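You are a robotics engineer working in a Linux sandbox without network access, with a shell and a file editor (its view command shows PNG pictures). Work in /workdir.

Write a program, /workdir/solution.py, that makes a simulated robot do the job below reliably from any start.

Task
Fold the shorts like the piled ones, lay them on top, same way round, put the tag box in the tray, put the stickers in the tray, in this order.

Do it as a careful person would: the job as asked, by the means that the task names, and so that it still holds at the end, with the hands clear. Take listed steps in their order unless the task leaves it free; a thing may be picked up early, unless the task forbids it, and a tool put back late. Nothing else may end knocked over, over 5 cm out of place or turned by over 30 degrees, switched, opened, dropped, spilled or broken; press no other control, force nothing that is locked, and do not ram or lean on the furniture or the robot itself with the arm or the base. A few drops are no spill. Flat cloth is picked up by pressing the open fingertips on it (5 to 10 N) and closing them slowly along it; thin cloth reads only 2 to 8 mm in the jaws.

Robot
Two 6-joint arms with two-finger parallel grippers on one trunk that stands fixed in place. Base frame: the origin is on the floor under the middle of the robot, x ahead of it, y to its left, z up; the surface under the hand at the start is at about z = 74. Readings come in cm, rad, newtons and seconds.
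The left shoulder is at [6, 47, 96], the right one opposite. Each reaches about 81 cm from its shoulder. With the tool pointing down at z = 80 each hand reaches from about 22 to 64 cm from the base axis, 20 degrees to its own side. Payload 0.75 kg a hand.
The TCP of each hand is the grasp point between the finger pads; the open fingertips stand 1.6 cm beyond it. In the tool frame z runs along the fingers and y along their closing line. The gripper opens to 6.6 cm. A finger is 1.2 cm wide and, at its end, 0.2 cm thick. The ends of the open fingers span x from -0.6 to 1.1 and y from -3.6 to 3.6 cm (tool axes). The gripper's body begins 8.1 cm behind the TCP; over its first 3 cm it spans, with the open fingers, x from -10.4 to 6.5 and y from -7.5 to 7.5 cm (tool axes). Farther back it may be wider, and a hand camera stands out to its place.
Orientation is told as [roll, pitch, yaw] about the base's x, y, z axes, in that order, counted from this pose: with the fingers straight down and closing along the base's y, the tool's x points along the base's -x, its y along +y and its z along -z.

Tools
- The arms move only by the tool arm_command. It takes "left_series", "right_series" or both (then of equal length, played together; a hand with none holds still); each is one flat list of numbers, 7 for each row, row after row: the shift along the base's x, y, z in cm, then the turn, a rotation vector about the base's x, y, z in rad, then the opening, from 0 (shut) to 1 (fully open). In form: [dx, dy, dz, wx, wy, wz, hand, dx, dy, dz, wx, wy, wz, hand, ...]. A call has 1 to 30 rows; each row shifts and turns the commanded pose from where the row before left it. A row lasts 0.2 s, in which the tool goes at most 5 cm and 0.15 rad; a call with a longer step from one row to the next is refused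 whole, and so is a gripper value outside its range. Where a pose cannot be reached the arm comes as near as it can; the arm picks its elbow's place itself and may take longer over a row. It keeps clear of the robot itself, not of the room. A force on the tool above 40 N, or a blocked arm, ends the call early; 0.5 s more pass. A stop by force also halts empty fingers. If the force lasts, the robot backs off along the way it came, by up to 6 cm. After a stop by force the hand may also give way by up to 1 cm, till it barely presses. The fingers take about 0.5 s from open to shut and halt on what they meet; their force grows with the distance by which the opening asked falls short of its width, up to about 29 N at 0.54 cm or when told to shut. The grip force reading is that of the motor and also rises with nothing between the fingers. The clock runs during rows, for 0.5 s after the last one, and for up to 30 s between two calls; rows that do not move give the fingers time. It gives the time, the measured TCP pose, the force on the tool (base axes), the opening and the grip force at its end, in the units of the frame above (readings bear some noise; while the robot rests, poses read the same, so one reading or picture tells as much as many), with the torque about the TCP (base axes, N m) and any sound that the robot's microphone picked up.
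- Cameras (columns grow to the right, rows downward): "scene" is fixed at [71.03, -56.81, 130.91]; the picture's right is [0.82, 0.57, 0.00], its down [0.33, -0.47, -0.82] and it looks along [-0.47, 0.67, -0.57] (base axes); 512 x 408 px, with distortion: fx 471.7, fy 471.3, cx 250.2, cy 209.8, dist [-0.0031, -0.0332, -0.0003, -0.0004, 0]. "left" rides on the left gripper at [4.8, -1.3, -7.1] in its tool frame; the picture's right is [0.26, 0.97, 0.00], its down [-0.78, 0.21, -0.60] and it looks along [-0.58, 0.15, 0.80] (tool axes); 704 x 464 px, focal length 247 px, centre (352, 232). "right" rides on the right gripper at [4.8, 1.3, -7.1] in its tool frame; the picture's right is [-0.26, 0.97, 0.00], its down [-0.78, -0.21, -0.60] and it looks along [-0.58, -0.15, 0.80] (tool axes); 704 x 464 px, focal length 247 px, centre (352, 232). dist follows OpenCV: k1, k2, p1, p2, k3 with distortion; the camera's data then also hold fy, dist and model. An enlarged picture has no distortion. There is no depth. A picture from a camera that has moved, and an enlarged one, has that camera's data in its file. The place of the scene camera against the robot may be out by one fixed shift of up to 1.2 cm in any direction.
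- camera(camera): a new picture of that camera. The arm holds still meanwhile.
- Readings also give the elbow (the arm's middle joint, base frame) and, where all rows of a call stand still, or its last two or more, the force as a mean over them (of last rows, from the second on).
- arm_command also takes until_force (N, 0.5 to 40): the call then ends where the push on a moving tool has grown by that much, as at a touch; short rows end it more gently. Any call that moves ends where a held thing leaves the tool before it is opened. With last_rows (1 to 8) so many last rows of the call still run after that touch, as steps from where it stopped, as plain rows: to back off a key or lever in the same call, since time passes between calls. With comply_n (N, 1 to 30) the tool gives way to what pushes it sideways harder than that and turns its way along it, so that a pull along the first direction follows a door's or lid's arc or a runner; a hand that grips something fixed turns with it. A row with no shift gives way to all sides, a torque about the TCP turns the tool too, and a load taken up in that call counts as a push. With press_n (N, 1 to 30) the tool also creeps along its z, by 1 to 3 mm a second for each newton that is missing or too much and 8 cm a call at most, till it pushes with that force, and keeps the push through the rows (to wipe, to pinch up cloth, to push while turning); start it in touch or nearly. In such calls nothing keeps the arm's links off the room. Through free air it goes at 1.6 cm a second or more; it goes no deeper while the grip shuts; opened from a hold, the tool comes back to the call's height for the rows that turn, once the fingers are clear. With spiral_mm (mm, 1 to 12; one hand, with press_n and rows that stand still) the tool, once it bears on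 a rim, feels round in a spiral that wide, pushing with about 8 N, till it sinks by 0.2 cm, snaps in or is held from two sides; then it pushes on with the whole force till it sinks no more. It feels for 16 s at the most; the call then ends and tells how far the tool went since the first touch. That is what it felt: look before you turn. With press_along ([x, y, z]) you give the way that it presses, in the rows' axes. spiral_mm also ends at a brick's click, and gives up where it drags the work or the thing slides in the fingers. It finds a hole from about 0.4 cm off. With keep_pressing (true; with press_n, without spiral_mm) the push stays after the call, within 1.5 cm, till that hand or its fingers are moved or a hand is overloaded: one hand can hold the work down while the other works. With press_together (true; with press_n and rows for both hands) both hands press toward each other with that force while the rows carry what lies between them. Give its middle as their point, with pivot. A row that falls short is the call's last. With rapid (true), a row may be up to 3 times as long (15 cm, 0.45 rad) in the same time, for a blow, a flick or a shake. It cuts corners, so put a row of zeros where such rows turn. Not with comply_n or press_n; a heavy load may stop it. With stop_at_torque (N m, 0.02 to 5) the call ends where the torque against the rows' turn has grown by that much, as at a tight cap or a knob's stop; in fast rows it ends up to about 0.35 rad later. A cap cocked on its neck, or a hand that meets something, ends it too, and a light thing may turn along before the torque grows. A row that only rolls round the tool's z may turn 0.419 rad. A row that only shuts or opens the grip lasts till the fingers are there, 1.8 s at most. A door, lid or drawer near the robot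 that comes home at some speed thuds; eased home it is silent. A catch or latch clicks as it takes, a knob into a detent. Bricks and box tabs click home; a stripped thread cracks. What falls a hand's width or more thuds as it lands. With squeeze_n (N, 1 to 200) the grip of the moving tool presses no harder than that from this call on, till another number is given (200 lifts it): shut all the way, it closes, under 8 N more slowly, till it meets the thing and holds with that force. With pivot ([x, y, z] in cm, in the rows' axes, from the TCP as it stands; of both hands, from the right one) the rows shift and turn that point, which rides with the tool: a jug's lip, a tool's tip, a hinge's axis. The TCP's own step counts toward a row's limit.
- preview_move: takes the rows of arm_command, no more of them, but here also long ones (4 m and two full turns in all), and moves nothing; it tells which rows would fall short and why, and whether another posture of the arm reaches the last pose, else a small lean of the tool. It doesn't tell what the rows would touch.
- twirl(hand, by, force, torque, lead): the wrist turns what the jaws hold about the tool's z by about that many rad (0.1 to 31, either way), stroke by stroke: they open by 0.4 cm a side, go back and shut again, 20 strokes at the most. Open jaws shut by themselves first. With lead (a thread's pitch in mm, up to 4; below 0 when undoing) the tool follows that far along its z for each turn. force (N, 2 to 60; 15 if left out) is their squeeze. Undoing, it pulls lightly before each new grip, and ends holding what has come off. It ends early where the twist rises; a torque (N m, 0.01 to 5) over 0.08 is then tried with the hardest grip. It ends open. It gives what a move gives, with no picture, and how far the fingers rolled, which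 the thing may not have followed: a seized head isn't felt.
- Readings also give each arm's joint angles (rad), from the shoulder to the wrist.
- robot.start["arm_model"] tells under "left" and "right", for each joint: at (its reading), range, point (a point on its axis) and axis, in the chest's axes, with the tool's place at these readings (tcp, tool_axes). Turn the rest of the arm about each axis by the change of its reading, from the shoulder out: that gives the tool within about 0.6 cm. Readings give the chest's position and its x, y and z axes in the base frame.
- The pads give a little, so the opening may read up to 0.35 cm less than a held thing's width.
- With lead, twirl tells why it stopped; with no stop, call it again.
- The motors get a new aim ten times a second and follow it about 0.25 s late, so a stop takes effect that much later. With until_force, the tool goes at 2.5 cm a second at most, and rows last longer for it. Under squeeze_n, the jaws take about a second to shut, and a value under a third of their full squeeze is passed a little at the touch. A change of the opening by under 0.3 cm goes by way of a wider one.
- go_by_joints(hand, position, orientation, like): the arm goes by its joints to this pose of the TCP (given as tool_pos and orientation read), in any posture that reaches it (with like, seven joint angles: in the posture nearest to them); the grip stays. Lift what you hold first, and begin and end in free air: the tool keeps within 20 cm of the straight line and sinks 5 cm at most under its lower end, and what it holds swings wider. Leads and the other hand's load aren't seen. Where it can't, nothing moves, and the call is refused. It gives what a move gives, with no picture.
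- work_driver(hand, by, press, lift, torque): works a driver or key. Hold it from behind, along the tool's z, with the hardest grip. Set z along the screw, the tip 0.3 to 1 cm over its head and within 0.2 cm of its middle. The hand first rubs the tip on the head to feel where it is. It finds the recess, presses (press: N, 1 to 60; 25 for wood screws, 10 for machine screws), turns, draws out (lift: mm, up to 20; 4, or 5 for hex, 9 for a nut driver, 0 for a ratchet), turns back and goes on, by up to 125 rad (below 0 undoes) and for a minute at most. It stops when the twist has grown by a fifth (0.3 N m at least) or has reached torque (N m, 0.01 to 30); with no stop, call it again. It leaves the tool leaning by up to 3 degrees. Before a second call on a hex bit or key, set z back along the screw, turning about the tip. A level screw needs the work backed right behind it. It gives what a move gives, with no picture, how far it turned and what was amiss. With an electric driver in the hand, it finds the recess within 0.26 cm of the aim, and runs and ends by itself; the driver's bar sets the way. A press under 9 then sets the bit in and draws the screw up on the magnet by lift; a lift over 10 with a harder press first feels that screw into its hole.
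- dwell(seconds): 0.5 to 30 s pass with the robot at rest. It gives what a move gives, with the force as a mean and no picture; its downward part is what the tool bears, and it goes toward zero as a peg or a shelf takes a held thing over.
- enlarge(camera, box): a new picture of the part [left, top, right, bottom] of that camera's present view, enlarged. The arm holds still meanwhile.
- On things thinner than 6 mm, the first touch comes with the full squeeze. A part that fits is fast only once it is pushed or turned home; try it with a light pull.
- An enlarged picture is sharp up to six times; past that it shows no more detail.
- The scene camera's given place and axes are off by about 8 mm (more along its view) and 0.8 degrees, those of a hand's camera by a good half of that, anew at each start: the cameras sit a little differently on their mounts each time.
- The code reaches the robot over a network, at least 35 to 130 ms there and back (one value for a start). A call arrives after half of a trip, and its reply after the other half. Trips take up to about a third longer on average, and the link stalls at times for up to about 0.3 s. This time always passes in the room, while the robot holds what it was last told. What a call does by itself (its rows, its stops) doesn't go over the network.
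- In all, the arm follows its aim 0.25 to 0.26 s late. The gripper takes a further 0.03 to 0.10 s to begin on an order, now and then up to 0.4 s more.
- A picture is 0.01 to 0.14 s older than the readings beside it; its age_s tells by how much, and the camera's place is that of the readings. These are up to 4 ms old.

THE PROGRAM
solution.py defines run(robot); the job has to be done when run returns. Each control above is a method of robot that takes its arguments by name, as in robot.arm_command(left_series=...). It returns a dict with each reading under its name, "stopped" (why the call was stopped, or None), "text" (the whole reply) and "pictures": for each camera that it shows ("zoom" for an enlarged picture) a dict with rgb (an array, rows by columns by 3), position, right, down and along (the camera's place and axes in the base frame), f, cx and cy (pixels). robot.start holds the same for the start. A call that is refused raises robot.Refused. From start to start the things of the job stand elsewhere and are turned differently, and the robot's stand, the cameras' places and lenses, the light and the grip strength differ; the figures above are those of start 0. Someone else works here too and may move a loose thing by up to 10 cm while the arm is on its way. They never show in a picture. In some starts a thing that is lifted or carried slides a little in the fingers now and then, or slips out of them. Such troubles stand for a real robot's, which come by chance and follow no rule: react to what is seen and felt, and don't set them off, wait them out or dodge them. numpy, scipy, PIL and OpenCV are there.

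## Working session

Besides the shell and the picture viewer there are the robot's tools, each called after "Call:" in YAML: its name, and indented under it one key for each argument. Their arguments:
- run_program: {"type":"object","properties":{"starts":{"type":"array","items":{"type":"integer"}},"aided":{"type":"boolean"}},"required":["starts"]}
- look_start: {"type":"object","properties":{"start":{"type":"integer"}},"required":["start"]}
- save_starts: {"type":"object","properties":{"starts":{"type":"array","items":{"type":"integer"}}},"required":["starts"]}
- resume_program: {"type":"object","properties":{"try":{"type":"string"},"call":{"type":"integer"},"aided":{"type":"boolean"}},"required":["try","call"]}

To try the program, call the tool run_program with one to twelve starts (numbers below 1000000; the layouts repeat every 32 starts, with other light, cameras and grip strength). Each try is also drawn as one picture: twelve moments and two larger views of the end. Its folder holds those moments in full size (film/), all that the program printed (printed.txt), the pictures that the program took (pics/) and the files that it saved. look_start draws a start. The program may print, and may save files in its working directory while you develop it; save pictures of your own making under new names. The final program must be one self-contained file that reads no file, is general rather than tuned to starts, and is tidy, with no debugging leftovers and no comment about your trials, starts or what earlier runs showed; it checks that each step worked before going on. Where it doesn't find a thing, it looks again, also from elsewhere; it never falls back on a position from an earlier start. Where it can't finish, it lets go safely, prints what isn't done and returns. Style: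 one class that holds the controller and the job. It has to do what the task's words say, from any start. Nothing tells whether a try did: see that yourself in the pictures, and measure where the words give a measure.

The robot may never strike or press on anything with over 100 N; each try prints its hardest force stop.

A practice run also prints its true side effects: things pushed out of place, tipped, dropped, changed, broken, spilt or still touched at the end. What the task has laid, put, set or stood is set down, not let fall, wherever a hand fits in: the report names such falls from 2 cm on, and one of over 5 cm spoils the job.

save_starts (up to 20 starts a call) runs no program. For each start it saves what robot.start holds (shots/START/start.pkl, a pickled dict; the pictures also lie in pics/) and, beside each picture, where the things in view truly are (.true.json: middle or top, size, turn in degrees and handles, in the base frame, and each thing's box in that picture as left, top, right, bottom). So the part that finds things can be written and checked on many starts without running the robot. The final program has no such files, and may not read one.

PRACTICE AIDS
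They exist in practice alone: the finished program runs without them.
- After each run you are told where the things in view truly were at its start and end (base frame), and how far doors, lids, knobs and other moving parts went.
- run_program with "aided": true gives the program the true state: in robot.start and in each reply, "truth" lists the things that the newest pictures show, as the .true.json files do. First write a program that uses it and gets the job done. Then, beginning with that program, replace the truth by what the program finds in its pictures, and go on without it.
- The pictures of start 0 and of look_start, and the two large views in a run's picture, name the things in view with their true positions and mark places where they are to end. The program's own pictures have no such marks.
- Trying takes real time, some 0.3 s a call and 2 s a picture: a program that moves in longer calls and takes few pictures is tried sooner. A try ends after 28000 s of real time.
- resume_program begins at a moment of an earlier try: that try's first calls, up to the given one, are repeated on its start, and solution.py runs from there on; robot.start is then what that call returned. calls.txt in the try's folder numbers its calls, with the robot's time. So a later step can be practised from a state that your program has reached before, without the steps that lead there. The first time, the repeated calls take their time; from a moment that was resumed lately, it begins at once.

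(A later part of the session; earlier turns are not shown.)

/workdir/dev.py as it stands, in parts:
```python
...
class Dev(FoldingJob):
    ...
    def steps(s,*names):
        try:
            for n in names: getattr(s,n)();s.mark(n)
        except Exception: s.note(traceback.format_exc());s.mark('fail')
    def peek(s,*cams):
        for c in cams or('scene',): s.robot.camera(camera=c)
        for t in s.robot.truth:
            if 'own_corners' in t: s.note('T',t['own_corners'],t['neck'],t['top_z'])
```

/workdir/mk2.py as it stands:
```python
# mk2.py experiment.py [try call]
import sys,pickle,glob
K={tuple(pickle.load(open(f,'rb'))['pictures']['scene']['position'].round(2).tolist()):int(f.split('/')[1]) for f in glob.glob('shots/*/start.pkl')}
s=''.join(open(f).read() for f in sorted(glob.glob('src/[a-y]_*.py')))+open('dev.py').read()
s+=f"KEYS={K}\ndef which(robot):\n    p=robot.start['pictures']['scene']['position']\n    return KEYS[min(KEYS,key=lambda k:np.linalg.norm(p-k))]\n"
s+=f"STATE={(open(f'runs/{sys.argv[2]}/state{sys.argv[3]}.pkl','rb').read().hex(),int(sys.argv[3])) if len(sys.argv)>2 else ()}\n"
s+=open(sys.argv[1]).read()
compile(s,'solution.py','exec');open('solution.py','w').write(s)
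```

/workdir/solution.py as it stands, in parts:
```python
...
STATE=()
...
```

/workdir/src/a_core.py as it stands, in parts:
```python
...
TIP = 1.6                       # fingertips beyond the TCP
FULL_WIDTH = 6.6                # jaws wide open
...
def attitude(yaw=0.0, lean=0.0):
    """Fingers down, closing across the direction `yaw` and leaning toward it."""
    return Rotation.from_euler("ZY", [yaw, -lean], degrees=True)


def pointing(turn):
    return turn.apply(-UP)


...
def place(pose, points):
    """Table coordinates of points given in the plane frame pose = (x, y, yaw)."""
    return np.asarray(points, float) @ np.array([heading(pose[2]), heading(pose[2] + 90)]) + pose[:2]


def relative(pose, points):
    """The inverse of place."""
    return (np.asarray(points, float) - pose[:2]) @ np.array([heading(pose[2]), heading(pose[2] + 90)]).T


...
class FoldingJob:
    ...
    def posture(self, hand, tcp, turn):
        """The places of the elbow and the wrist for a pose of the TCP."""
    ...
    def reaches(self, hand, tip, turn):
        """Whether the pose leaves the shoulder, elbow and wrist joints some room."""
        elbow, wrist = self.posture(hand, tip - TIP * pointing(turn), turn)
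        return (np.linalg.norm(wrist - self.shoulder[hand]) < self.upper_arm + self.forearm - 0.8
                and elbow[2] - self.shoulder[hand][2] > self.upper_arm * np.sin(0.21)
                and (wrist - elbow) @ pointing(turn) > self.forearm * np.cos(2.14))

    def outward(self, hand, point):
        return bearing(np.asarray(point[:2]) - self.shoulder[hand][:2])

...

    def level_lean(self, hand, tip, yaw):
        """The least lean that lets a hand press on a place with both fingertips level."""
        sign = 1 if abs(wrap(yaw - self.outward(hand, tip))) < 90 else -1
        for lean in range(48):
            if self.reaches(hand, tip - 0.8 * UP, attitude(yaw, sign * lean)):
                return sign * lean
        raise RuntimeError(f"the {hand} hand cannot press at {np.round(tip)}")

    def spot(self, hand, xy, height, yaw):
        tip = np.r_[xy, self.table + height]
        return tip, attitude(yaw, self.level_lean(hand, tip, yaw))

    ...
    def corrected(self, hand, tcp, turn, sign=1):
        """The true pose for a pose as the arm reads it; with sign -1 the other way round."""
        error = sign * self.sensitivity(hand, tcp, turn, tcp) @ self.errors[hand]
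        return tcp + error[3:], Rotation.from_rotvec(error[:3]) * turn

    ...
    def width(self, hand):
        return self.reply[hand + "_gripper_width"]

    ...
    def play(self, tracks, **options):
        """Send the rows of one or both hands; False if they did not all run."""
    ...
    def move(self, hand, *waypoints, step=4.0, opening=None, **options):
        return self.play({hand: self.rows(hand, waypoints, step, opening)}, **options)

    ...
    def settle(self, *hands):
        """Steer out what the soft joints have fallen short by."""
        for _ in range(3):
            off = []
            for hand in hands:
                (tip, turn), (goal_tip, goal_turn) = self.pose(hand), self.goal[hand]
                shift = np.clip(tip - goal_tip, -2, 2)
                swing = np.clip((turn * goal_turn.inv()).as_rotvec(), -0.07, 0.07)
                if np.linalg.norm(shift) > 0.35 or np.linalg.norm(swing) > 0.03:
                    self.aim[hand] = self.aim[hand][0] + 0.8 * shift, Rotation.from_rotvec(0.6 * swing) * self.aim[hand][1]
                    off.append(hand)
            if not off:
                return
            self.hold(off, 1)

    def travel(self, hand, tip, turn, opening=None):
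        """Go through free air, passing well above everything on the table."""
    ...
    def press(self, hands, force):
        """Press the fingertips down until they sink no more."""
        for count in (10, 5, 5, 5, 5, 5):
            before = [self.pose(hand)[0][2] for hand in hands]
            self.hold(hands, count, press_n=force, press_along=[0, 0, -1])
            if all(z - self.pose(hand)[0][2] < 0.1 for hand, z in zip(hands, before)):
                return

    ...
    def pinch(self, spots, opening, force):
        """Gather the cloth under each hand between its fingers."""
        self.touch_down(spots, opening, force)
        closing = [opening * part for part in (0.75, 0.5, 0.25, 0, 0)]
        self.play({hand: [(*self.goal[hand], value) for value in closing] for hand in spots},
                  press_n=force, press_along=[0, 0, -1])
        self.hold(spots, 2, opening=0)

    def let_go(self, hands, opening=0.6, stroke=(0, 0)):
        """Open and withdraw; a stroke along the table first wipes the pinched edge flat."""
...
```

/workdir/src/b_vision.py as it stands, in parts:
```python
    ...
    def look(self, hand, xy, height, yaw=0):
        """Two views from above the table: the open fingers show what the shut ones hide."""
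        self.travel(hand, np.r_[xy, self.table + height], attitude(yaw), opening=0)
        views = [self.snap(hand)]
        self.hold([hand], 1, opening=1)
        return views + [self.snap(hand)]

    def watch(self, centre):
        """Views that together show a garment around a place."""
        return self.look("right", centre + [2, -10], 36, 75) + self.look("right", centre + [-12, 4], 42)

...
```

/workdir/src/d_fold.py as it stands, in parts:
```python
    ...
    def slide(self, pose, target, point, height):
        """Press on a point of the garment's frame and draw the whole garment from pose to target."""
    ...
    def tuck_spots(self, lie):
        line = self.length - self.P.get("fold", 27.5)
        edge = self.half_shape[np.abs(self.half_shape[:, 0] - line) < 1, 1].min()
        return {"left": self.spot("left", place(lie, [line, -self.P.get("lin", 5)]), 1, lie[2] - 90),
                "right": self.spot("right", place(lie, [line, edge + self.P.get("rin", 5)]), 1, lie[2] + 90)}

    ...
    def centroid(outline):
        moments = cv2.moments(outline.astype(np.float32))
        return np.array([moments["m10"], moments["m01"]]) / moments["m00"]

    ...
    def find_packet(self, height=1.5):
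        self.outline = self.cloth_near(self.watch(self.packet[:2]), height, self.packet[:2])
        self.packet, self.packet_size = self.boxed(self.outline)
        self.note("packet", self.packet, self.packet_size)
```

```bash
cd /workdir && python3 - <<'E'
s=open('src/a_core.py').read()
s=s.replace('''        elbow, wrist = self.posture(hand, tip - TIP * pointing(turn), turn)
        return (np.linalg.norm(wrist - self.shoulder[hand]) < self.upper_arm + self.forearm - 0.8
''','''        tcp, turn = self.corrected(hand, tip - TIP * pointing(turn), turn, -1)
        elbow, wrist = self.posture(hand, tcp, turn)
        return (np.linalg.norm(wrist - self.shoulder[hand]) < self.upper_arm + self.forearm - (2.5 if high else 0.8)
''').replace('''some room."""
''','''some room."""
        high = tip[2] > self.table + 30
''').replace("self.forearm * np.cos(2.14))","self.forearm * np.cos(2.1))")
s=s.replace('''    def level_lean(self, hand, tip, yaw):''','''    def level_lean(self, hand, tip, yaw, least=0):''').replace("for lean in range(48):","for lean in range(least, 48):")
s=s.replace('''    def spot(self, hand, xy, height, yaw):''','''    def spot(self, hand, xy, height, yaw, least=0):''').replace("self.level_lean(hand, tip, yaw))","self.level_lean(hand, tip, yaw, least))")
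s=s.replace('''        closing = [opening * part for part in (0.75, 0.5, 0.25, 0, 0)]
        self.play({hand: [(*self.goal[hand], value) for value in closing] for hand in spots},
                  press_n=force, press_along=[0, 0, -1])
''','''        for _ in range(3):
            if self.play({hand: [(*self.goal[hand], self.opening[hand] * part) for part in (0.75, 0.5, 0.25, 0, 0)]
                          for hand in spots}, press_n=force, press_along=[0, 0, -1]):
                break
            self.opening.update({hand: min(1, self.width(hand) / FULL_WIDTH) for hand in spots})
            self.press(list(spots), force)
''')
open('src/a_core.py','w').write(s)
s=open('src/d_fold.py').read()
s=s.replace("1, lie[2] - 90),","1, lie[2] - 90, 20),").replace("1, lie[2] + 90)}","1, lie[2] + 90, 20)}")
open('src/d_fold.py','w').write(s)
s=open('src/b_vision.py').read()
s=s.replace('''        return self.look("right", centre + [2, -10], 36, 75) + self.look("right", centre + [-12, 4], 42)''','''        side = 1 if self.outward("right", centre) > 0 else -1
        return self.look("right", centre + [2, -10 * side], 34, 75 * side) + self.look("right", centre + [-12, 2], 40)''')
open('src/b_vision.py','w').write(s)
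E
cat > src/e_stack.py <<'E'
    # ------------------------------------------------------------------ stacking

    def seat(self):
        """Where the packet's middle lies when its folded side is flush with the pile's."""
        return np.r_[place(self.pile, [0, (self.pile_size[1] - self.packet_size[1]) / 3]), self.pile[2]]

    def bring_beside_pile(self):
        target = np.r_[place(self.seat(), [0, self.packet_size[1] + 3]), self.pile[2]]
        self.slide(self.packet, target, relative(self.packet, self.centroid(self.outline)) - [1, 0], 2)
        self.packet = target
        self.find_packet()

    def draw_onto_pile(self):
        point = [self.P.get("along", 11) - self.packet_size[0] / 2, self.P.get("inside", 7) - self.packet_size[1] / 2]
        yaw = self.P.get("dyaw", -90)
        self.pinch({"right": self.spot("right", place(self.packet, point), 1.5, self.packet[2] + yaw)}, self.P.get("dopen", 1), 8)
        start, turn = self.goal["right"]
        end, end_turn = self.spot("right", place(self.seat(), point), self.pile_height + 1.2, self.pile[2] + yaw)
        level = self.table + self.P.get("level", 10)
        at = lambda part: np.r_[(start + (end - start) * part)[:2], level]
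        self.move("right", (at(0.03), turn), (at(0.45), turn), step=1.2)
        self.peek("left")
        self.move("right", (at(0.97), end_turn), (end, end_turn), step=1.2)
        self.settle("right")
        self.peek("left")
        self.let_go(["right"], 1)
        self.packet = self.seat()
        self.find_packet(self.pile_height + 1)

E
cat > x4.py <<'E'
def run(robot):
    j=Dev(robot,*STATE);j.P={}
    j.travel('left',np.array([38,-8,98.]),attitude(-85,35),1)
    j.steps('bring_beside_pile','draw_onto_pile')
E
ls runs/018_start8/state*; python3 mk2.py x4.py 018_start8 138
```

```text
runs/018_start8/state100.pkl
runs/018_start8/state116.pkl
runs/018_start8/state138.pkl
runs/018_start8/state46.pkl
runs/018_start8/state67.pkl
runs/018_start8/state83.pkl
```

Call:
resume_program:
  try: "018_start8"
  call: 138
  aided: true

```text
start 8: the program ran to its end; ended at 291 s after 40 calls; force stops 0; side effects: none; picture: runs/019_start8/film.png
truly, at the start (base frame, cm): red shorts middle [43.8, -33.0, 74.3], its own corners (two of the hem, then the upper outer ends) [[20.0, -1.3, 74.6], [20.0, -64.7, 74.6], [68.0, -52.8, 74.7], [67.9, -13.5, 75.1]], the middle of its top edge [68.0, -33.0, 74.2], 100% lying open; tag box middle [28.0, 23.1, 75.4], turned 15.0 degrees; order tray top [43.0, 11.0, 74.4], turned -90.0 degrees; stickers middle [24.3, 9.8, 75.3], turned -157.0 degrees; tray middle [43.0, 11.0, 76.0], turned -90.0 degrees
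truly, at the end (base frame, cm): red shorts middle [30.6, -76.6, 78.5], its own corners (two of the hem, then the upper outer ends) [[36.3, -70.7, 78.2], [37.8, -67.5, 77.4], [45.8, -81.3, 77.4], [44.2, -80.9, 79.5]], the middle of its top edge [38.5, -63.5, 78.3], 26% lying open; tag box middle [28.0, 23.1, 75.4], turned 15.0 degrees; order tray top [43.0, 11.0, 74.4], turned -90.0 degrees; stickers middle [24.3, 9.8, 75.3], turned -157.0 degrees; tray middle [43.0, 11.0, 76.0], turned -90.0 degrees; folded red shorts middle [35.3, -82.9, 76.4], turned -86.0 degrees; folded red shorts middle [34.7, -84.0, 74.8], turned -89.0 degrees
```

```bash
cd /workdir && ls && wc -l src/*.py && cat src/a_core.py
```

```text
base.py
cal.py
cal2.py
cal3.py
calA.pkl
chk.py
dev.py
e1.py
e2.py
e3.py
e4.py
e5.py
e6.py
e7.py
e8.py
e9.py
last.py
lib.py
mk.py
mk2.py
mont.py
off.py
outline.npy
pics
runs
shots
solution.py
src
start0
sumfold.py
t1.py
t2.py
tile.py
view
x1.py
x2.py
x3.py
x4.py
  279 src/a_core.py
  133 src/b_vision.py
   64 src/c_survey.py
  127 src/d_fold.py
   29 src/e_stack.py
    4 src/z_end.py
  636 total
"""Fold the shorts like the piled ones, stack them, then put the tag box and stickers in the tray.

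Lengths are in cm and angles in degrees unless noted. Hand poses are those of the fingertips.
"""
import cv2
import numpy as np
from scipy import ndimage, optimize
from scipy.spatial import cKDTree
from scipy.spatial.transform import Rotation

HANDS = ("left", "right")
UP = np.array([0.0, 0.0, 1.0])
TIP = 1.6                       # fingertips beyond the TCP
FULL_WIDTH = 6.6                # jaws wide open
HIDDEN, BARE, CLOTH = 0, 1, 2   # pixel labels
CELL = 0.25                     # side of a cell of the top view
MAP_X = np.arange(0, 110, CELL)
MAP_Y = np.arange(-125, 75, CELL)
# Spread of an arm's unknown errors: six joint zeros, its base's place, its camera's turn and place.
ERROR_SPREAD = np.r_[np.radians([0.8, 0.6, 0.6, 3, 1.5, 3]), [0.5] * 3, np.radians([0.4] * 3), [0.5] * 3]


def attitude(yaw=0.0, lean=0.0):
    """Fingers down, closing across the direction `yaw` and leaning toward it."""
    return Rotation.from_euler("ZY", [yaw, -lean], degrees=True)


def pointing(turn):
    return turn.apply(-UP)


def heading(yaw):
    return np.array([np.cos(np.radians(yaw)), np.sin(np.radians(yaw))])


def bearing(vector):
    return float(np.degrees(np.arctan2(vector[1], vector[0])))


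def wrap(angle, period=360):
    return (angle + period / 2) % period - period / 2


def place(pose, points):
    """Table coordinates of points given in the plane frame pose = (x, y, yaw)."""
    return np.asarray(points, float) @ np.array([heading(pose[2]), heading(pose[2] + 90)]) + pose[:2]


def relative(pose, points):
    """The inverse of place."""
    return (np.asarray(points, float) - pose[:2]) @ np.array([heading(pose[2]), heading(pose[2] + 90)]).T


def farthest(points, direction):
    return points[np.argmax(points @ direction)]


def normals(outline, span=3):
    """Outward normals of a counter-clockwise outline."""
    along = np.roll(outline, -span, 0) - np.roll(outline, span, 0)
    return along[:, ::-1] * [1, -1] / (np.linalg.norm(along, axis=1, keepdims=True) + 1e-9)


class FoldingJob:
    """The controller of both arms, the vision and the steps of the job."""

    def __init__(self, robot):
        self.robot = robot
        self.reply = robot.start
        self.table = 74.0
        self.errors = {hand: np.zeros(len(ERROR_SPREAD)) for hand in HANDS}
        self.shoulder, self.aim, self.goal, self.opening = {}, {}, {}, {}
        for hand in HANDS:
            model = robot.start["arm_model"][hand]
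            joints = np.array([model["point"][i] for i in (1, 3, 5)] + [model["tcp"]])
            self.shoulder[hand] = joints[0] + robot.start["chest position"]
            self.upper_arm, self.forearm, self.wrist_length = np.linalg.norm(np.diff(joints, axis=0), axis=1)
            self.opening[hand] = min(1.0, robot.start[hand + "_gripper_width"] / FULL_WIDTH)
            self.take_up(hand)

    # ------------------------------------------------------------------ kinematics

    def posture(self, hand, tcp, turn):
        """The places of the elbow and the wrist for a pose of the TCP."""
        wrist = tcp - self.wrist_length * pointing(turn)
        span = wrist - self.shoulder[hand]
        length = np.linalg.norm(span)
        cosine = (self.upper_arm ** 2 + length ** 2 - self.forearm ** 2) / (2 * self.upper_arm * length)
        rise = np.arcsin(span[2] / length) + np.arccos(min(cosine, 1.0))
        upper = np.r_[heading(bearing(span)) * np.cos(rise), np.sin(rise)]
        return self.shoulder[hand] + self.upper_arm * upper, wrist

    def reaches(self, hand, tip, turn):
        """Whether the pose leaves the shoulder, elbow and wrist joints some room."""
        high = tip[2] > self.table + 30
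        tcp, turn = self.corrected(hand, tip - TIP * pointing(turn), turn, -1)
        elbow, wrist = self.posture(hand, tcp, turn)
        return (np.linalg.norm(wrist - self.shoulder[hand]) < self.upper_arm + self.forearm - (2.5 if high else 0.8)
                and elbow[2] - self.shoulder[hand][2] > self.upper_arm * np.sin(0.21)
                and (wrist - elbow) @ pointing(turn) > self.forearm * np.cos(2.1))

    def outward(self, hand, point):
        return bearing(np.asarray(point[:2]) - self.shoulder[hand][:2])

    def distance(self, hand, point):
        return np.linalg.norm(np.asarray(point[:2]) - self.shoulder[hand][:2])

    def leaned(self, hand, tip, turn):
        """The attitude, leaned away from the shoulder as far as reaching the place needs."""
        axis = np.r_[heading(self.outward(hand, tip) - 90), 0]
        for lean in range(75):
            trial = Rotation.from_rotvec(np.radians(lean) * axis) * turn
            if self.reaches(hand, tip, trial):
                return trial
        raise RuntimeError(f"the {hand} hand cannot reach {np.round(tip)}")

    def level_lean(self, hand, tip, yaw, least=0):
        """The least lean that lets a hand press on a place with both fingertips level."""
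        sign = 1 if abs(wrap(yaw - self.outward(hand, tip))) < 90 else -1
        for lean in range(least, 48):
            if self.reaches(hand, tip - 0.8 * UP, attitude(yaw, sign * lean)):
                return sign * lean
        raise RuntimeError(f"the {hand} hand cannot press at {np.round(tip)}")

    def spot(self, hand, xy, height, yaw, least=0):
        tip = np.r_[xy, self.table + height]
        return tip, attitude(yaw, self.level_lean(hand, tip, yaw, least))

    def sensitivity(self, hand, tcp, turn, point, camera=False):
        """How each of the arm's errors turns (rows 0-2) and shifts (rows 3-5) a point of the hand."""
        elbow, wrist = self.posture(hand, tcp, turn)
        shoulder, fingers = self.shoulder[hand], pointing(turn)
        across = np.r_[heading(bearing(wrist - shoulder) + 90), 0]
        forearm = (wrist - elbow) / np.linalg.norm(wrist - elbow)
        bend = np.cross(forearm, fingers)
        axes = np.array([UP, across, across, forearm, bend / np.linalg.norm(bend), fingers])
        matrix = np.zeros((6, len(ERROR_SPREAD)))
        matrix[:3, :6] = axes.T
        matrix[3:, :6] = np.cross(axes, point - np.array([shoulder, shoulder, elbow, wrist, wrist, wrist])).T
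        matrix[3:, 6:9] = np.eye(3)
        if camera:
            matrix[:3, 9:12] = matrix[3:, 12:] = turn.as_matrix()
        return matrix

    def corrected(self, hand, tcp, turn, sign=1):
        """The true pose for a pose as the arm reads it; with sign -1 the other way round."""
        error = sign * self.sensitivity(hand, tcp, turn, tcp) @ self.errors[hand]
        return tcp + error[3:], Rotation.from_rotvec(error[:3]) * turn

    def reading(self, hand):
        return (np.array(self.reply[hand + "_tool_pos"], float),
                Rotation.from_euler("xyz", self.reply[hand + "_orientation"]))

    def pose(self, hand):
        tcp, turn = self.corrected(hand, *self.reading(hand))
        return tcp + TIP * pointing(turn), turn

    def width(self, hand):
        return self.reply[hand + "_gripper_width"]

    # ------------------------------------------------------------------ motion

    def take_up(self, hand):
        """Go on from where the hand has got to."""
        self.aim[hand] = self.reading(hand)
        self.goal[hand] = self.pose(hand)

    def rows(self, hand, waypoints, step=4.0, opening=None):
        """Rows (tip, attitude, opening) from the present goal through waypoints (tip, attitude)."""
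        opening = self.opening[hand] if opening is None else opening

        def between(start, end, max_turn):
            swing = (end[1] * start[1].inv()).as_rotvec()
            count = int(max(np.linalg.norm(end[0] - start[0]) / step, np.linalg.norm(swing) / max_turn)) + 1
            return [(start[0] + (end[0] - start[0]) * part, Rotation.from_rotvec(swing * part) * start[1])
                    for part in np.arange(1, count + 1) / count]

        wanted, poses = [self.goal[hand]], [self.goal[hand]]
        for tip, turn in waypoints:
            wanted += between(wanted[-1], (np.array(tip, float), turn), 0.12)
        for tip, turn in wanted[1:]:
            poses += between(poses[-1], (tip, self.leaned(hand, tip, turn)), 0.135)
        return [(tip, turn, opening) for tip, turn in poses[1:]]

    def play(self, tracks, **options):
        """Send the rows of one or both hands; False if they did not all run."""
        count = max(len(track) for track in tracks.values())
        for first in range(0, count, 30):
            series = {}
            for hand, track in tracks.items():
                numbers = []
                for row in range(first, min(count, first + 30)):
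                    tip, turn, self.opening[hand] = track[min(row, len(track) - 1)]
                    aim = self.corrected(hand, tip - TIP * pointing(turn), turn, -1)
                    numbers += [*(aim[0] - self.aim[hand][0]), *(aim[1] * self.aim[hand][1].inv()).as_rotvec(),
                                self.opening[hand]]
                    self.aim[hand], self.goal[hand] = aim, (tip, turn)
                series[hand + "_series"] = [float(number) for number in numbers]
            self.reply = self.robot.arm_command(**series, **options)
            if self.reply["stopped"] or "out of reach" in self.reply["text"]:
                for hand in tracks:
                    self.take_up(hand)
                return False
            if "press_n" in options:
                for hand in tracks:
                    self.aim[hand][0][2] = self.reading(hand)[0][2]
                    self.goal[hand] = np.r_[self.goal[hand][0][:2], self.pose(hand)[0][2]], self.goal[hand][1]
        return True

    def move(self, hand, *waypoints, step=4.0, opening=None, **options):
        return self.play({hand: self.rows(hand, waypoints, step, opening)}, **options)

    def hold(self, hands, count, opening=None, **options):
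        """Rows that stand still, to press or to work the fingers."""
        return self.play({hand: [(*self.goal[hand], self.opening[hand] if opening is None else opening)] * count
                          for hand in hands}, **options)

    def settle(self, *hands):
        """Steer out what the soft joints have fallen short by."""
        for _ in range(3):
            off = []
            for hand in hands:
                (tip, turn), (goal_tip, goal_turn) = self.pose(hand), self.goal[hand]
                shift = np.clip(tip - goal_tip, -2, 2)
                swing = np.clip((turn * goal_turn.inv()).as_rotvec(), -0.07, 0.07)
                if np.linalg.norm(shift) > 0.35 or np.linalg.norm(swing) > 0.03:
                    self.aim[hand] = self.aim[hand][0] + 0.8 * shift, Rotation.from_rotvec(0.6 * swing) * self.aim[hand][1]
                    off.append(hand)
            if not off:
                return
            self.hold(off, 1)

    def travel(self, hand, tip, turn, opening=None):
        """Go through free air, passing well above everything on the table."""
        start, start_turn = self.goal[hand]
        clear = self.table + 13
        waypoints = [(np.r_[start[:2], clear], start_turn)] if start[2] < clear else []
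        if tip[2] < clear:
            waypoints.append((np.r_[tip[:2], clear], turn))
        if not self.move(hand, *waypoints, (tip, turn), opening=opening):
            self.move(hand, (np.r_[tip[:2], max(tip[2], clear)], turn), (tip, turn), opening=opening)

    def press(self, hands, force):
        """Press the fingertips down until they sink no more."""
        for count in (10, 5, 5, 5, 5, 5):
            before = [self.pose(hand)[0][2] for hand in hands]
            self.hold(hands, count, press_n=force, press_along=[0, 0, -1])
            if all(z - self.pose(hand)[0][2] < 0.1 for hand, z in zip(hands, before)):
                return

    def touch_down(self, spots, opening, force):
        """Set the open fingertips of each hand on its spot (tip, attitude) and press."""
        for hand, (tip, turn) in spots.items():
            self.travel(hand, tip + 2 * UP, turn, opening)
        self.settle(*spots)
        self.press(list(spots), force)

    def pinch(self, spots, opening, force):
        """Gather the cloth under each hand between its fingers."""
        self.touch_down(spots, opening, force)
        for _ in range(3):
            if self.play({hand: [(*self.goal[hand], self.opening[hand] * part) for part in (0.75, 0.5, 0.25, 0, 0)]
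                          for hand in spots}, press_n=force, press_along=[0, 0, -1]):
                break
            self.opening.update({hand: min(1, self.width(hand) / FULL_WIDTH) for hand in spots})
            self.press(list(spots), force)
        self.hold(spots, 2, opening=0)

    def let_go(self, hands, opening=0.6, stroke=(0, 0)):
        """Open and withdraw; a stroke along the table first wipes the pinched edge flat."""
        self.hold(hands, 2, opening=opening)
        tracks = {}
        for hand in hands:
            tip, turn = self.goal[hand]
            clear = tip + np.r_[stroke, 0]
            back = clear - 3 * pointing(turn)
            tracks[hand] = self.rows(hand, [(clear, turn), (back, turn), (back + 7 * UP, turn)], step=2)
        self.play(tracks)
```

```bash
cd /workdir && cat src/b_vision.py src/c_survey.py
```

```text
    # ------------------------------------------------------------------ vision

    def snap(self, hand, picture=None):
        """A picture of a hand's camera, with its pixels labelled and its pose's sensitivity."""
        view = dict(picture or self.robot.camera(camera=hand)["pictures"][hand], hand=hand)
        view["sensitivity"] = self.sensitivity(hand, *self.reading(hand), np.array(view["position"]), camera=True)
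        view["smooth"] = cv2.GaussianBlur(view["rgb"].astype(np.float32), (0, 0), 0.8)
        red, green, blue = view["smooth"].transpose(2, 0, 1)
        cloth = (red - green > 0.15 * (red + green + 40)) & (green - blue < 0.5 * (red - green))
        bright = green > 0.5 * np.percentile(green, 97)
        view["labels"] = np.where(cloth, CLOTH, np.where(bright, BARE, HIDDEN)).astype(np.uint8)
        return view

    def look(self, hand, xy, height, yaw=0):
        """Two views from above the table: the open fingers show what the shut ones hide."""
        self.travel(hand, np.r_[xy, self.table + height], attitude(yaw), opening=0)
        views = [self.snap(hand)]
        self.hold([hand], 1, opening=1)
        return views + [self.snap(hand)]

    def watch(self, centre):
        """Views that together show a garment around a place."""
        side = 1 if self.outward("right", centre) > 0 else -1
        return self.look("right", centre + [2, -10 * side], 34, 75 * side) + self.look("right", centre + [-12, 2], 40)

    def camera_pose(self, view):
        """The true place of a view's camera and its axes (right, down, along)."""
        error = view["sensitivity"] @ self.errors[view["hand"]]
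        axes = Rotation.from_rotvec(error[:3]).apply([view["right"], view["down"], view["along"]])
        return view["position"] + error[3:], axes

    def project(self, view, points):
        eye, axes = self.camera_pose(view)
        seen = (points - eye) @ axes.T
        return view["f"] * seen[..., :2] / np.maximum(seen[..., 2:], 1e-3) + [view["cx"] - 0.5, view["cy"] - 0.5]

    def unproject(self, view, pixels, height):
        """Where the rays through pixels meet the plane at a height above the table."""
        eye, axes = self.camera_pose(view)
        rays = (np.asarray(pixels) + 0.5 - [view["cx"], view["cy"]]) / view["f"] @ axes[:2] + axes[2]
        return eye + rays * (self.table + height - eye[2]) / np.minimum(rays[..., 2:], -0.05)

    def cloth_map(self, views, height):
        """Top view: the cells at a height that show cloth in some view and are bare in none."""
        cells = np.stack(np.broadcast_arrays(MAP_X[None], MAP_Y[:, None], self.table + height), -1)
        labels = np.array([cv2.remap(view["labels"], np.clip(self.project(view, cells), -9, 9999).astype(np.float32),
                                     None, cv2.INTER_NEAREST) for view in views])
        mask = (labels == CLOTH).any(0) & ~(labels == BARE).any(0)
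        return cv2.morphologyEx(mask.astype(np.uint8), cv2.MORPH_OPEN, np.ones((3, 3), np.uint8))

    @staticmethod
    def outlines(mask):
        """Counter-clockwise outlines of the larger patches of a top view, the largest first."""
        contours = cv2.findContours(mask, cv2.RETR_EXTERNAL, cv2.CHAIN_APPROX_NONE)[0]
        found = []
        for contour in sorted(contours, key=cv2.contourArea, reverse=True):
            if cv2.contourArea(contour) * CELL ** 2 > 150:
                line = ndimage.gaussian_filter1d(contour[::-1, 0] * CELL + [MAP_X[0], MAP_Y[0]], 1, axis=0, mode="wrap")
                found.append(line + CELL / 2 * normals(line))
        return found

    def cloth_near(self, views, height, point):
        found = self.outlines(self.cloth_map(views, height))
        if not found:
            raise RuntimeError("the shorts are not in sight")
        return min(found, key=lambda line: np.linalg.norm(line.mean(0) - point))

    @staticmethod
    def cloth_edges(view):
        """Pixels where cloth borders on the bare table, each with a pixel just outside it."""
        found = [np.zeros((0, 2, 2))]
        bare = (view["labels"] == BARE).astype(np.uint8)
        for contour in cv2.findContours((view["labels"] == CLOTH).astype(np.uint8), cv2.RETR_EXTERNAL,
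                                        cv2.CHAIN_APPROX_NONE)[0]:
            if len(contour) > 150:
                line = ndimage.gaussian_filter1d(contour[::-1, 0].astype(float), 1.2, axis=0, mode="wrap")
                out = normals(line)
                keep = ndimage.map_coordinates(bare, (line + 4 * out).T[::-1], order=0) > 0
                found.append(np.stack([line + 0.5 * out, line + 0.5 * out + out[:, ::-1] * [-1, 1]], 1)[keep])
        return np.concatenate(found)

    def calibrate(self, views):
        """Find the arms' errors that make the edges of the flat cloth agree between all views."""
        size = len(ERROR_SPREAD)
        edges = [(view, pixels) for view in views for pixels in [self.cloth_edges(view)] if len(pixels) > 50]
        prior = np.tile(ERROR_SPREAD, 2) ** -2.0
        for gate in np.geomspace(8, 0.4, 24):
            clouds = []
            for view, pixels in edges:
                eye = self.camera_pose(view)[0]
                point, ahead = self.unproject(view, pixels, 0.5).transpose(1, 0, 2)
                along = (ahead - point)[:, :2]
                out = along[:, ::-1] * [1, -1] / np.linalg.norm(along, axis=1, keepdims=True)
                ray = point - eye
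                pull = np.c_[out, -(out * ray[:, :2]).sum(1) / ray[:, 2]]
                slope = np.zeros((len(point), 2 * size))
                first = HANDS.index(view["hand"]) * size
                slope[:, first:first + size] = np.c_[np.cross(ray, pull), pull] @ view["sensitivity"]
                near = np.linalg.norm(ray, axis=1) < -2.2 * ray[:, 2]
                clouds.append((np.c_[point[:, :2], 2 * gate * out][near], out[near], slope[near]))
            misses, slopes = [], []
            for i, (keys, out, slope) in enumerate(clouds):
                tree = cKDTree(keys)
                for other_keys, _, other_slope in clouds[:i]:
                    gap, index = tree.query(other_keys[::2], distance_upper_bound=gate + 0.2)
                    hit, index = np.isfinite(gap), index[np.isfinite(gap)]
                    misses.append(((other_keys[::2][hit] - keys[index])[:, :2] * out[index]).sum(1))
                    slopes.append(other_slope[::2][hit] - slope[index])
            misses, slopes = np.concatenate(misses), np.concatenate(slopes)
            weights = 1 / (misses ** 2 + (gate / 3) ** 2) / 300
            errors = np.concatenate([self.errors[hand] for hand in HANDS])
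            errors -= np.linalg.solve(slopes.T * weights @ slopes + np.diag(prior),
                                      slopes.T @ (weights * misses) + prior * errors)
            self.errors = dict(zip(HANDS, errors.reshape(2, -1)))
        for hand in HANDS:
            tcp, turn = self.corrected(hand, *self.aim[hand])
            self.goal[hand] = tcp + TIP * pointing(turn), turn
        return np.median(np.abs(misses)), len(misses)

    @staticmethod
    def register(shape, outline, pose):
        """The plane pose near a first guess that lays a shape's outline on a seen outline."""
        pose, tree, out = np.array(pose, float), cKDTree(shape), normals(shape)
        for scale in np.geomspace(6, 0.7, 20):
            points = relative(pose, outline)
            index = tree.query(points)[1]
            misses = ((points - shape[index]) * out[index]).sum(1)
            slopes = np.c_[out[index], points[:, 0] * out[index, 1] - points[:, 1] * out[index, 0]]
            weights = 1 / np.hypot(misses, scale)
            change = np.linalg.lstsq(slopes * weights[:, None], misses * weights, rcond=None)[0]
            pose = np.r_[place(pose, change[:2]), pose[2] + np.degrees(change[2])]
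        return pose, misses

    # ------------------------------------------------------------------ survey

    def park(self, hand):
        side = 1 if hand == "left" else -1
        self.travel(hand, np.array([32, 40 * side, self.table + 36]), attitude())

    def survey(self):
        """Calibrate both arms on the flat shorts, then measure the shorts and the pile."""
        views = [self.snap(hand, self.robot.start["pictures"][hand]) for hand in HANDS]
        self.park("left")
        for y in (-25, -55, 0):
            views += self.look("right", (30, y), 44)
            found = self.outlines(self.cloth_map(views[-2:], 0.5))
            if found:
                break
        else:
            raise RuntimeError("no shorts were found")
        corner = np.array([found[0][:, 0].min(), (found[0][:, 1].min() + found[0][:, 1].max()) / 2])
        stations = {"right": ((12, 12, 22, 0), (30, 0, 22, 0), (24, 0, 36, -80), (24, -20, 36, 70), (8, -24, 44, 0)),
                    "left": ((4, 30, 40, 0), (20, 26, 32, -85), (8, 26, 20, -30))}
        seen = {hand: [view for ahead, aside, height, yaw in places
                       for view in self.look(hand, corner + [ahead, aside], height, yaw)]
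                for hand, places in stations.items()}
        self.park("left")
        self.calibrate(views + seen["right"] + seen["left"])
        self.measure_shorts(self.cloth_near(views[2:] + seen["right"], 0.5, found[0].mean(0)))
        self.measure_pile(seen["right"][-2:])

    def measure_shorts(self, outline):
        """Their frame starts between the hems and runs along the middle seam to the waist."""
        hull = cv2.convexHull(outline.astype(np.float32))
        depth = np.array([cv2.pointPolygonTest(hull, tuple(point), True) for point in outline])
        outline, depth = np.roll(outline, -depth.argmax(), 0), np.roll(depth, -depth.argmax())
        pose = np.r_[outline[0], bearing(outline[0] - outline[depth > 0.3 * depth[0]].mean(0))]
        pose = (pose + self.register((relative(pose, outline) * [1, -1])[::-1], outline, pose)[0]) / 2
        pose[:2] = place(pose, [np.percentile(relative(pose, outline)[:, 0], 8), 0])
        self.lie, self.shape = pose, relative(pose, outline)
        self.first_lie = pose.copy()
        self.length = np.percentile(self.shape[:, 0], 94)
        self.hem_width = np.ptp(self.shape[:, 1]) / 2
        self.waist_width = np.ptp(self.shape[self.shape[:, 0] > self.length - 2, 1]) / 2
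        side = self.shape[:np.argmax((self.shape[:, 1] > 0) & (self.shape[:, 0] > self.length - 3))]
        self.half_shape = np.vstack([side, np.linspace(side[-1], side[0], 100)[1:-1]])

    def measure_pile(self, overview):
        """Its frame starts where the two folds meet and runs toward the waistband."""
        middle = place(self.lie, self.shape.mean(0))
        found = [line for line in self.outlines(self.cloth_map(overview, 2))
                 if np.linalg.norm(line.mean(0) - middle) > 25]
        centre = found[0].mean(0) if found else middle + [0, -1.5 * self.hem_width]
        views = overview + self.watch(centre)
        self.pile_height = 3.2
        outline = self.cloth_near(views, self.pile_height, centre)
        self.pile, self.pile_size = self.boxed(outline)
        self.pile_shape = relative(self.pile, outline)
        self.note("shorts", self.lie, self.length, self.hem_width, self.waist_width, "pile", self.pile, self.pile_size)

    @staticmethod
    def boxed(outline):
        """The middle and turn of the smallest rectangle round an outline, and its length and width."""
        middle, _, angle = cv2.minAreaRect(outline.astype(np.float32))
        pose = np.r_[middle, wrap(angle, 90)]
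        return pose, np.ptp(relative(pose, outline), axis=0)
```

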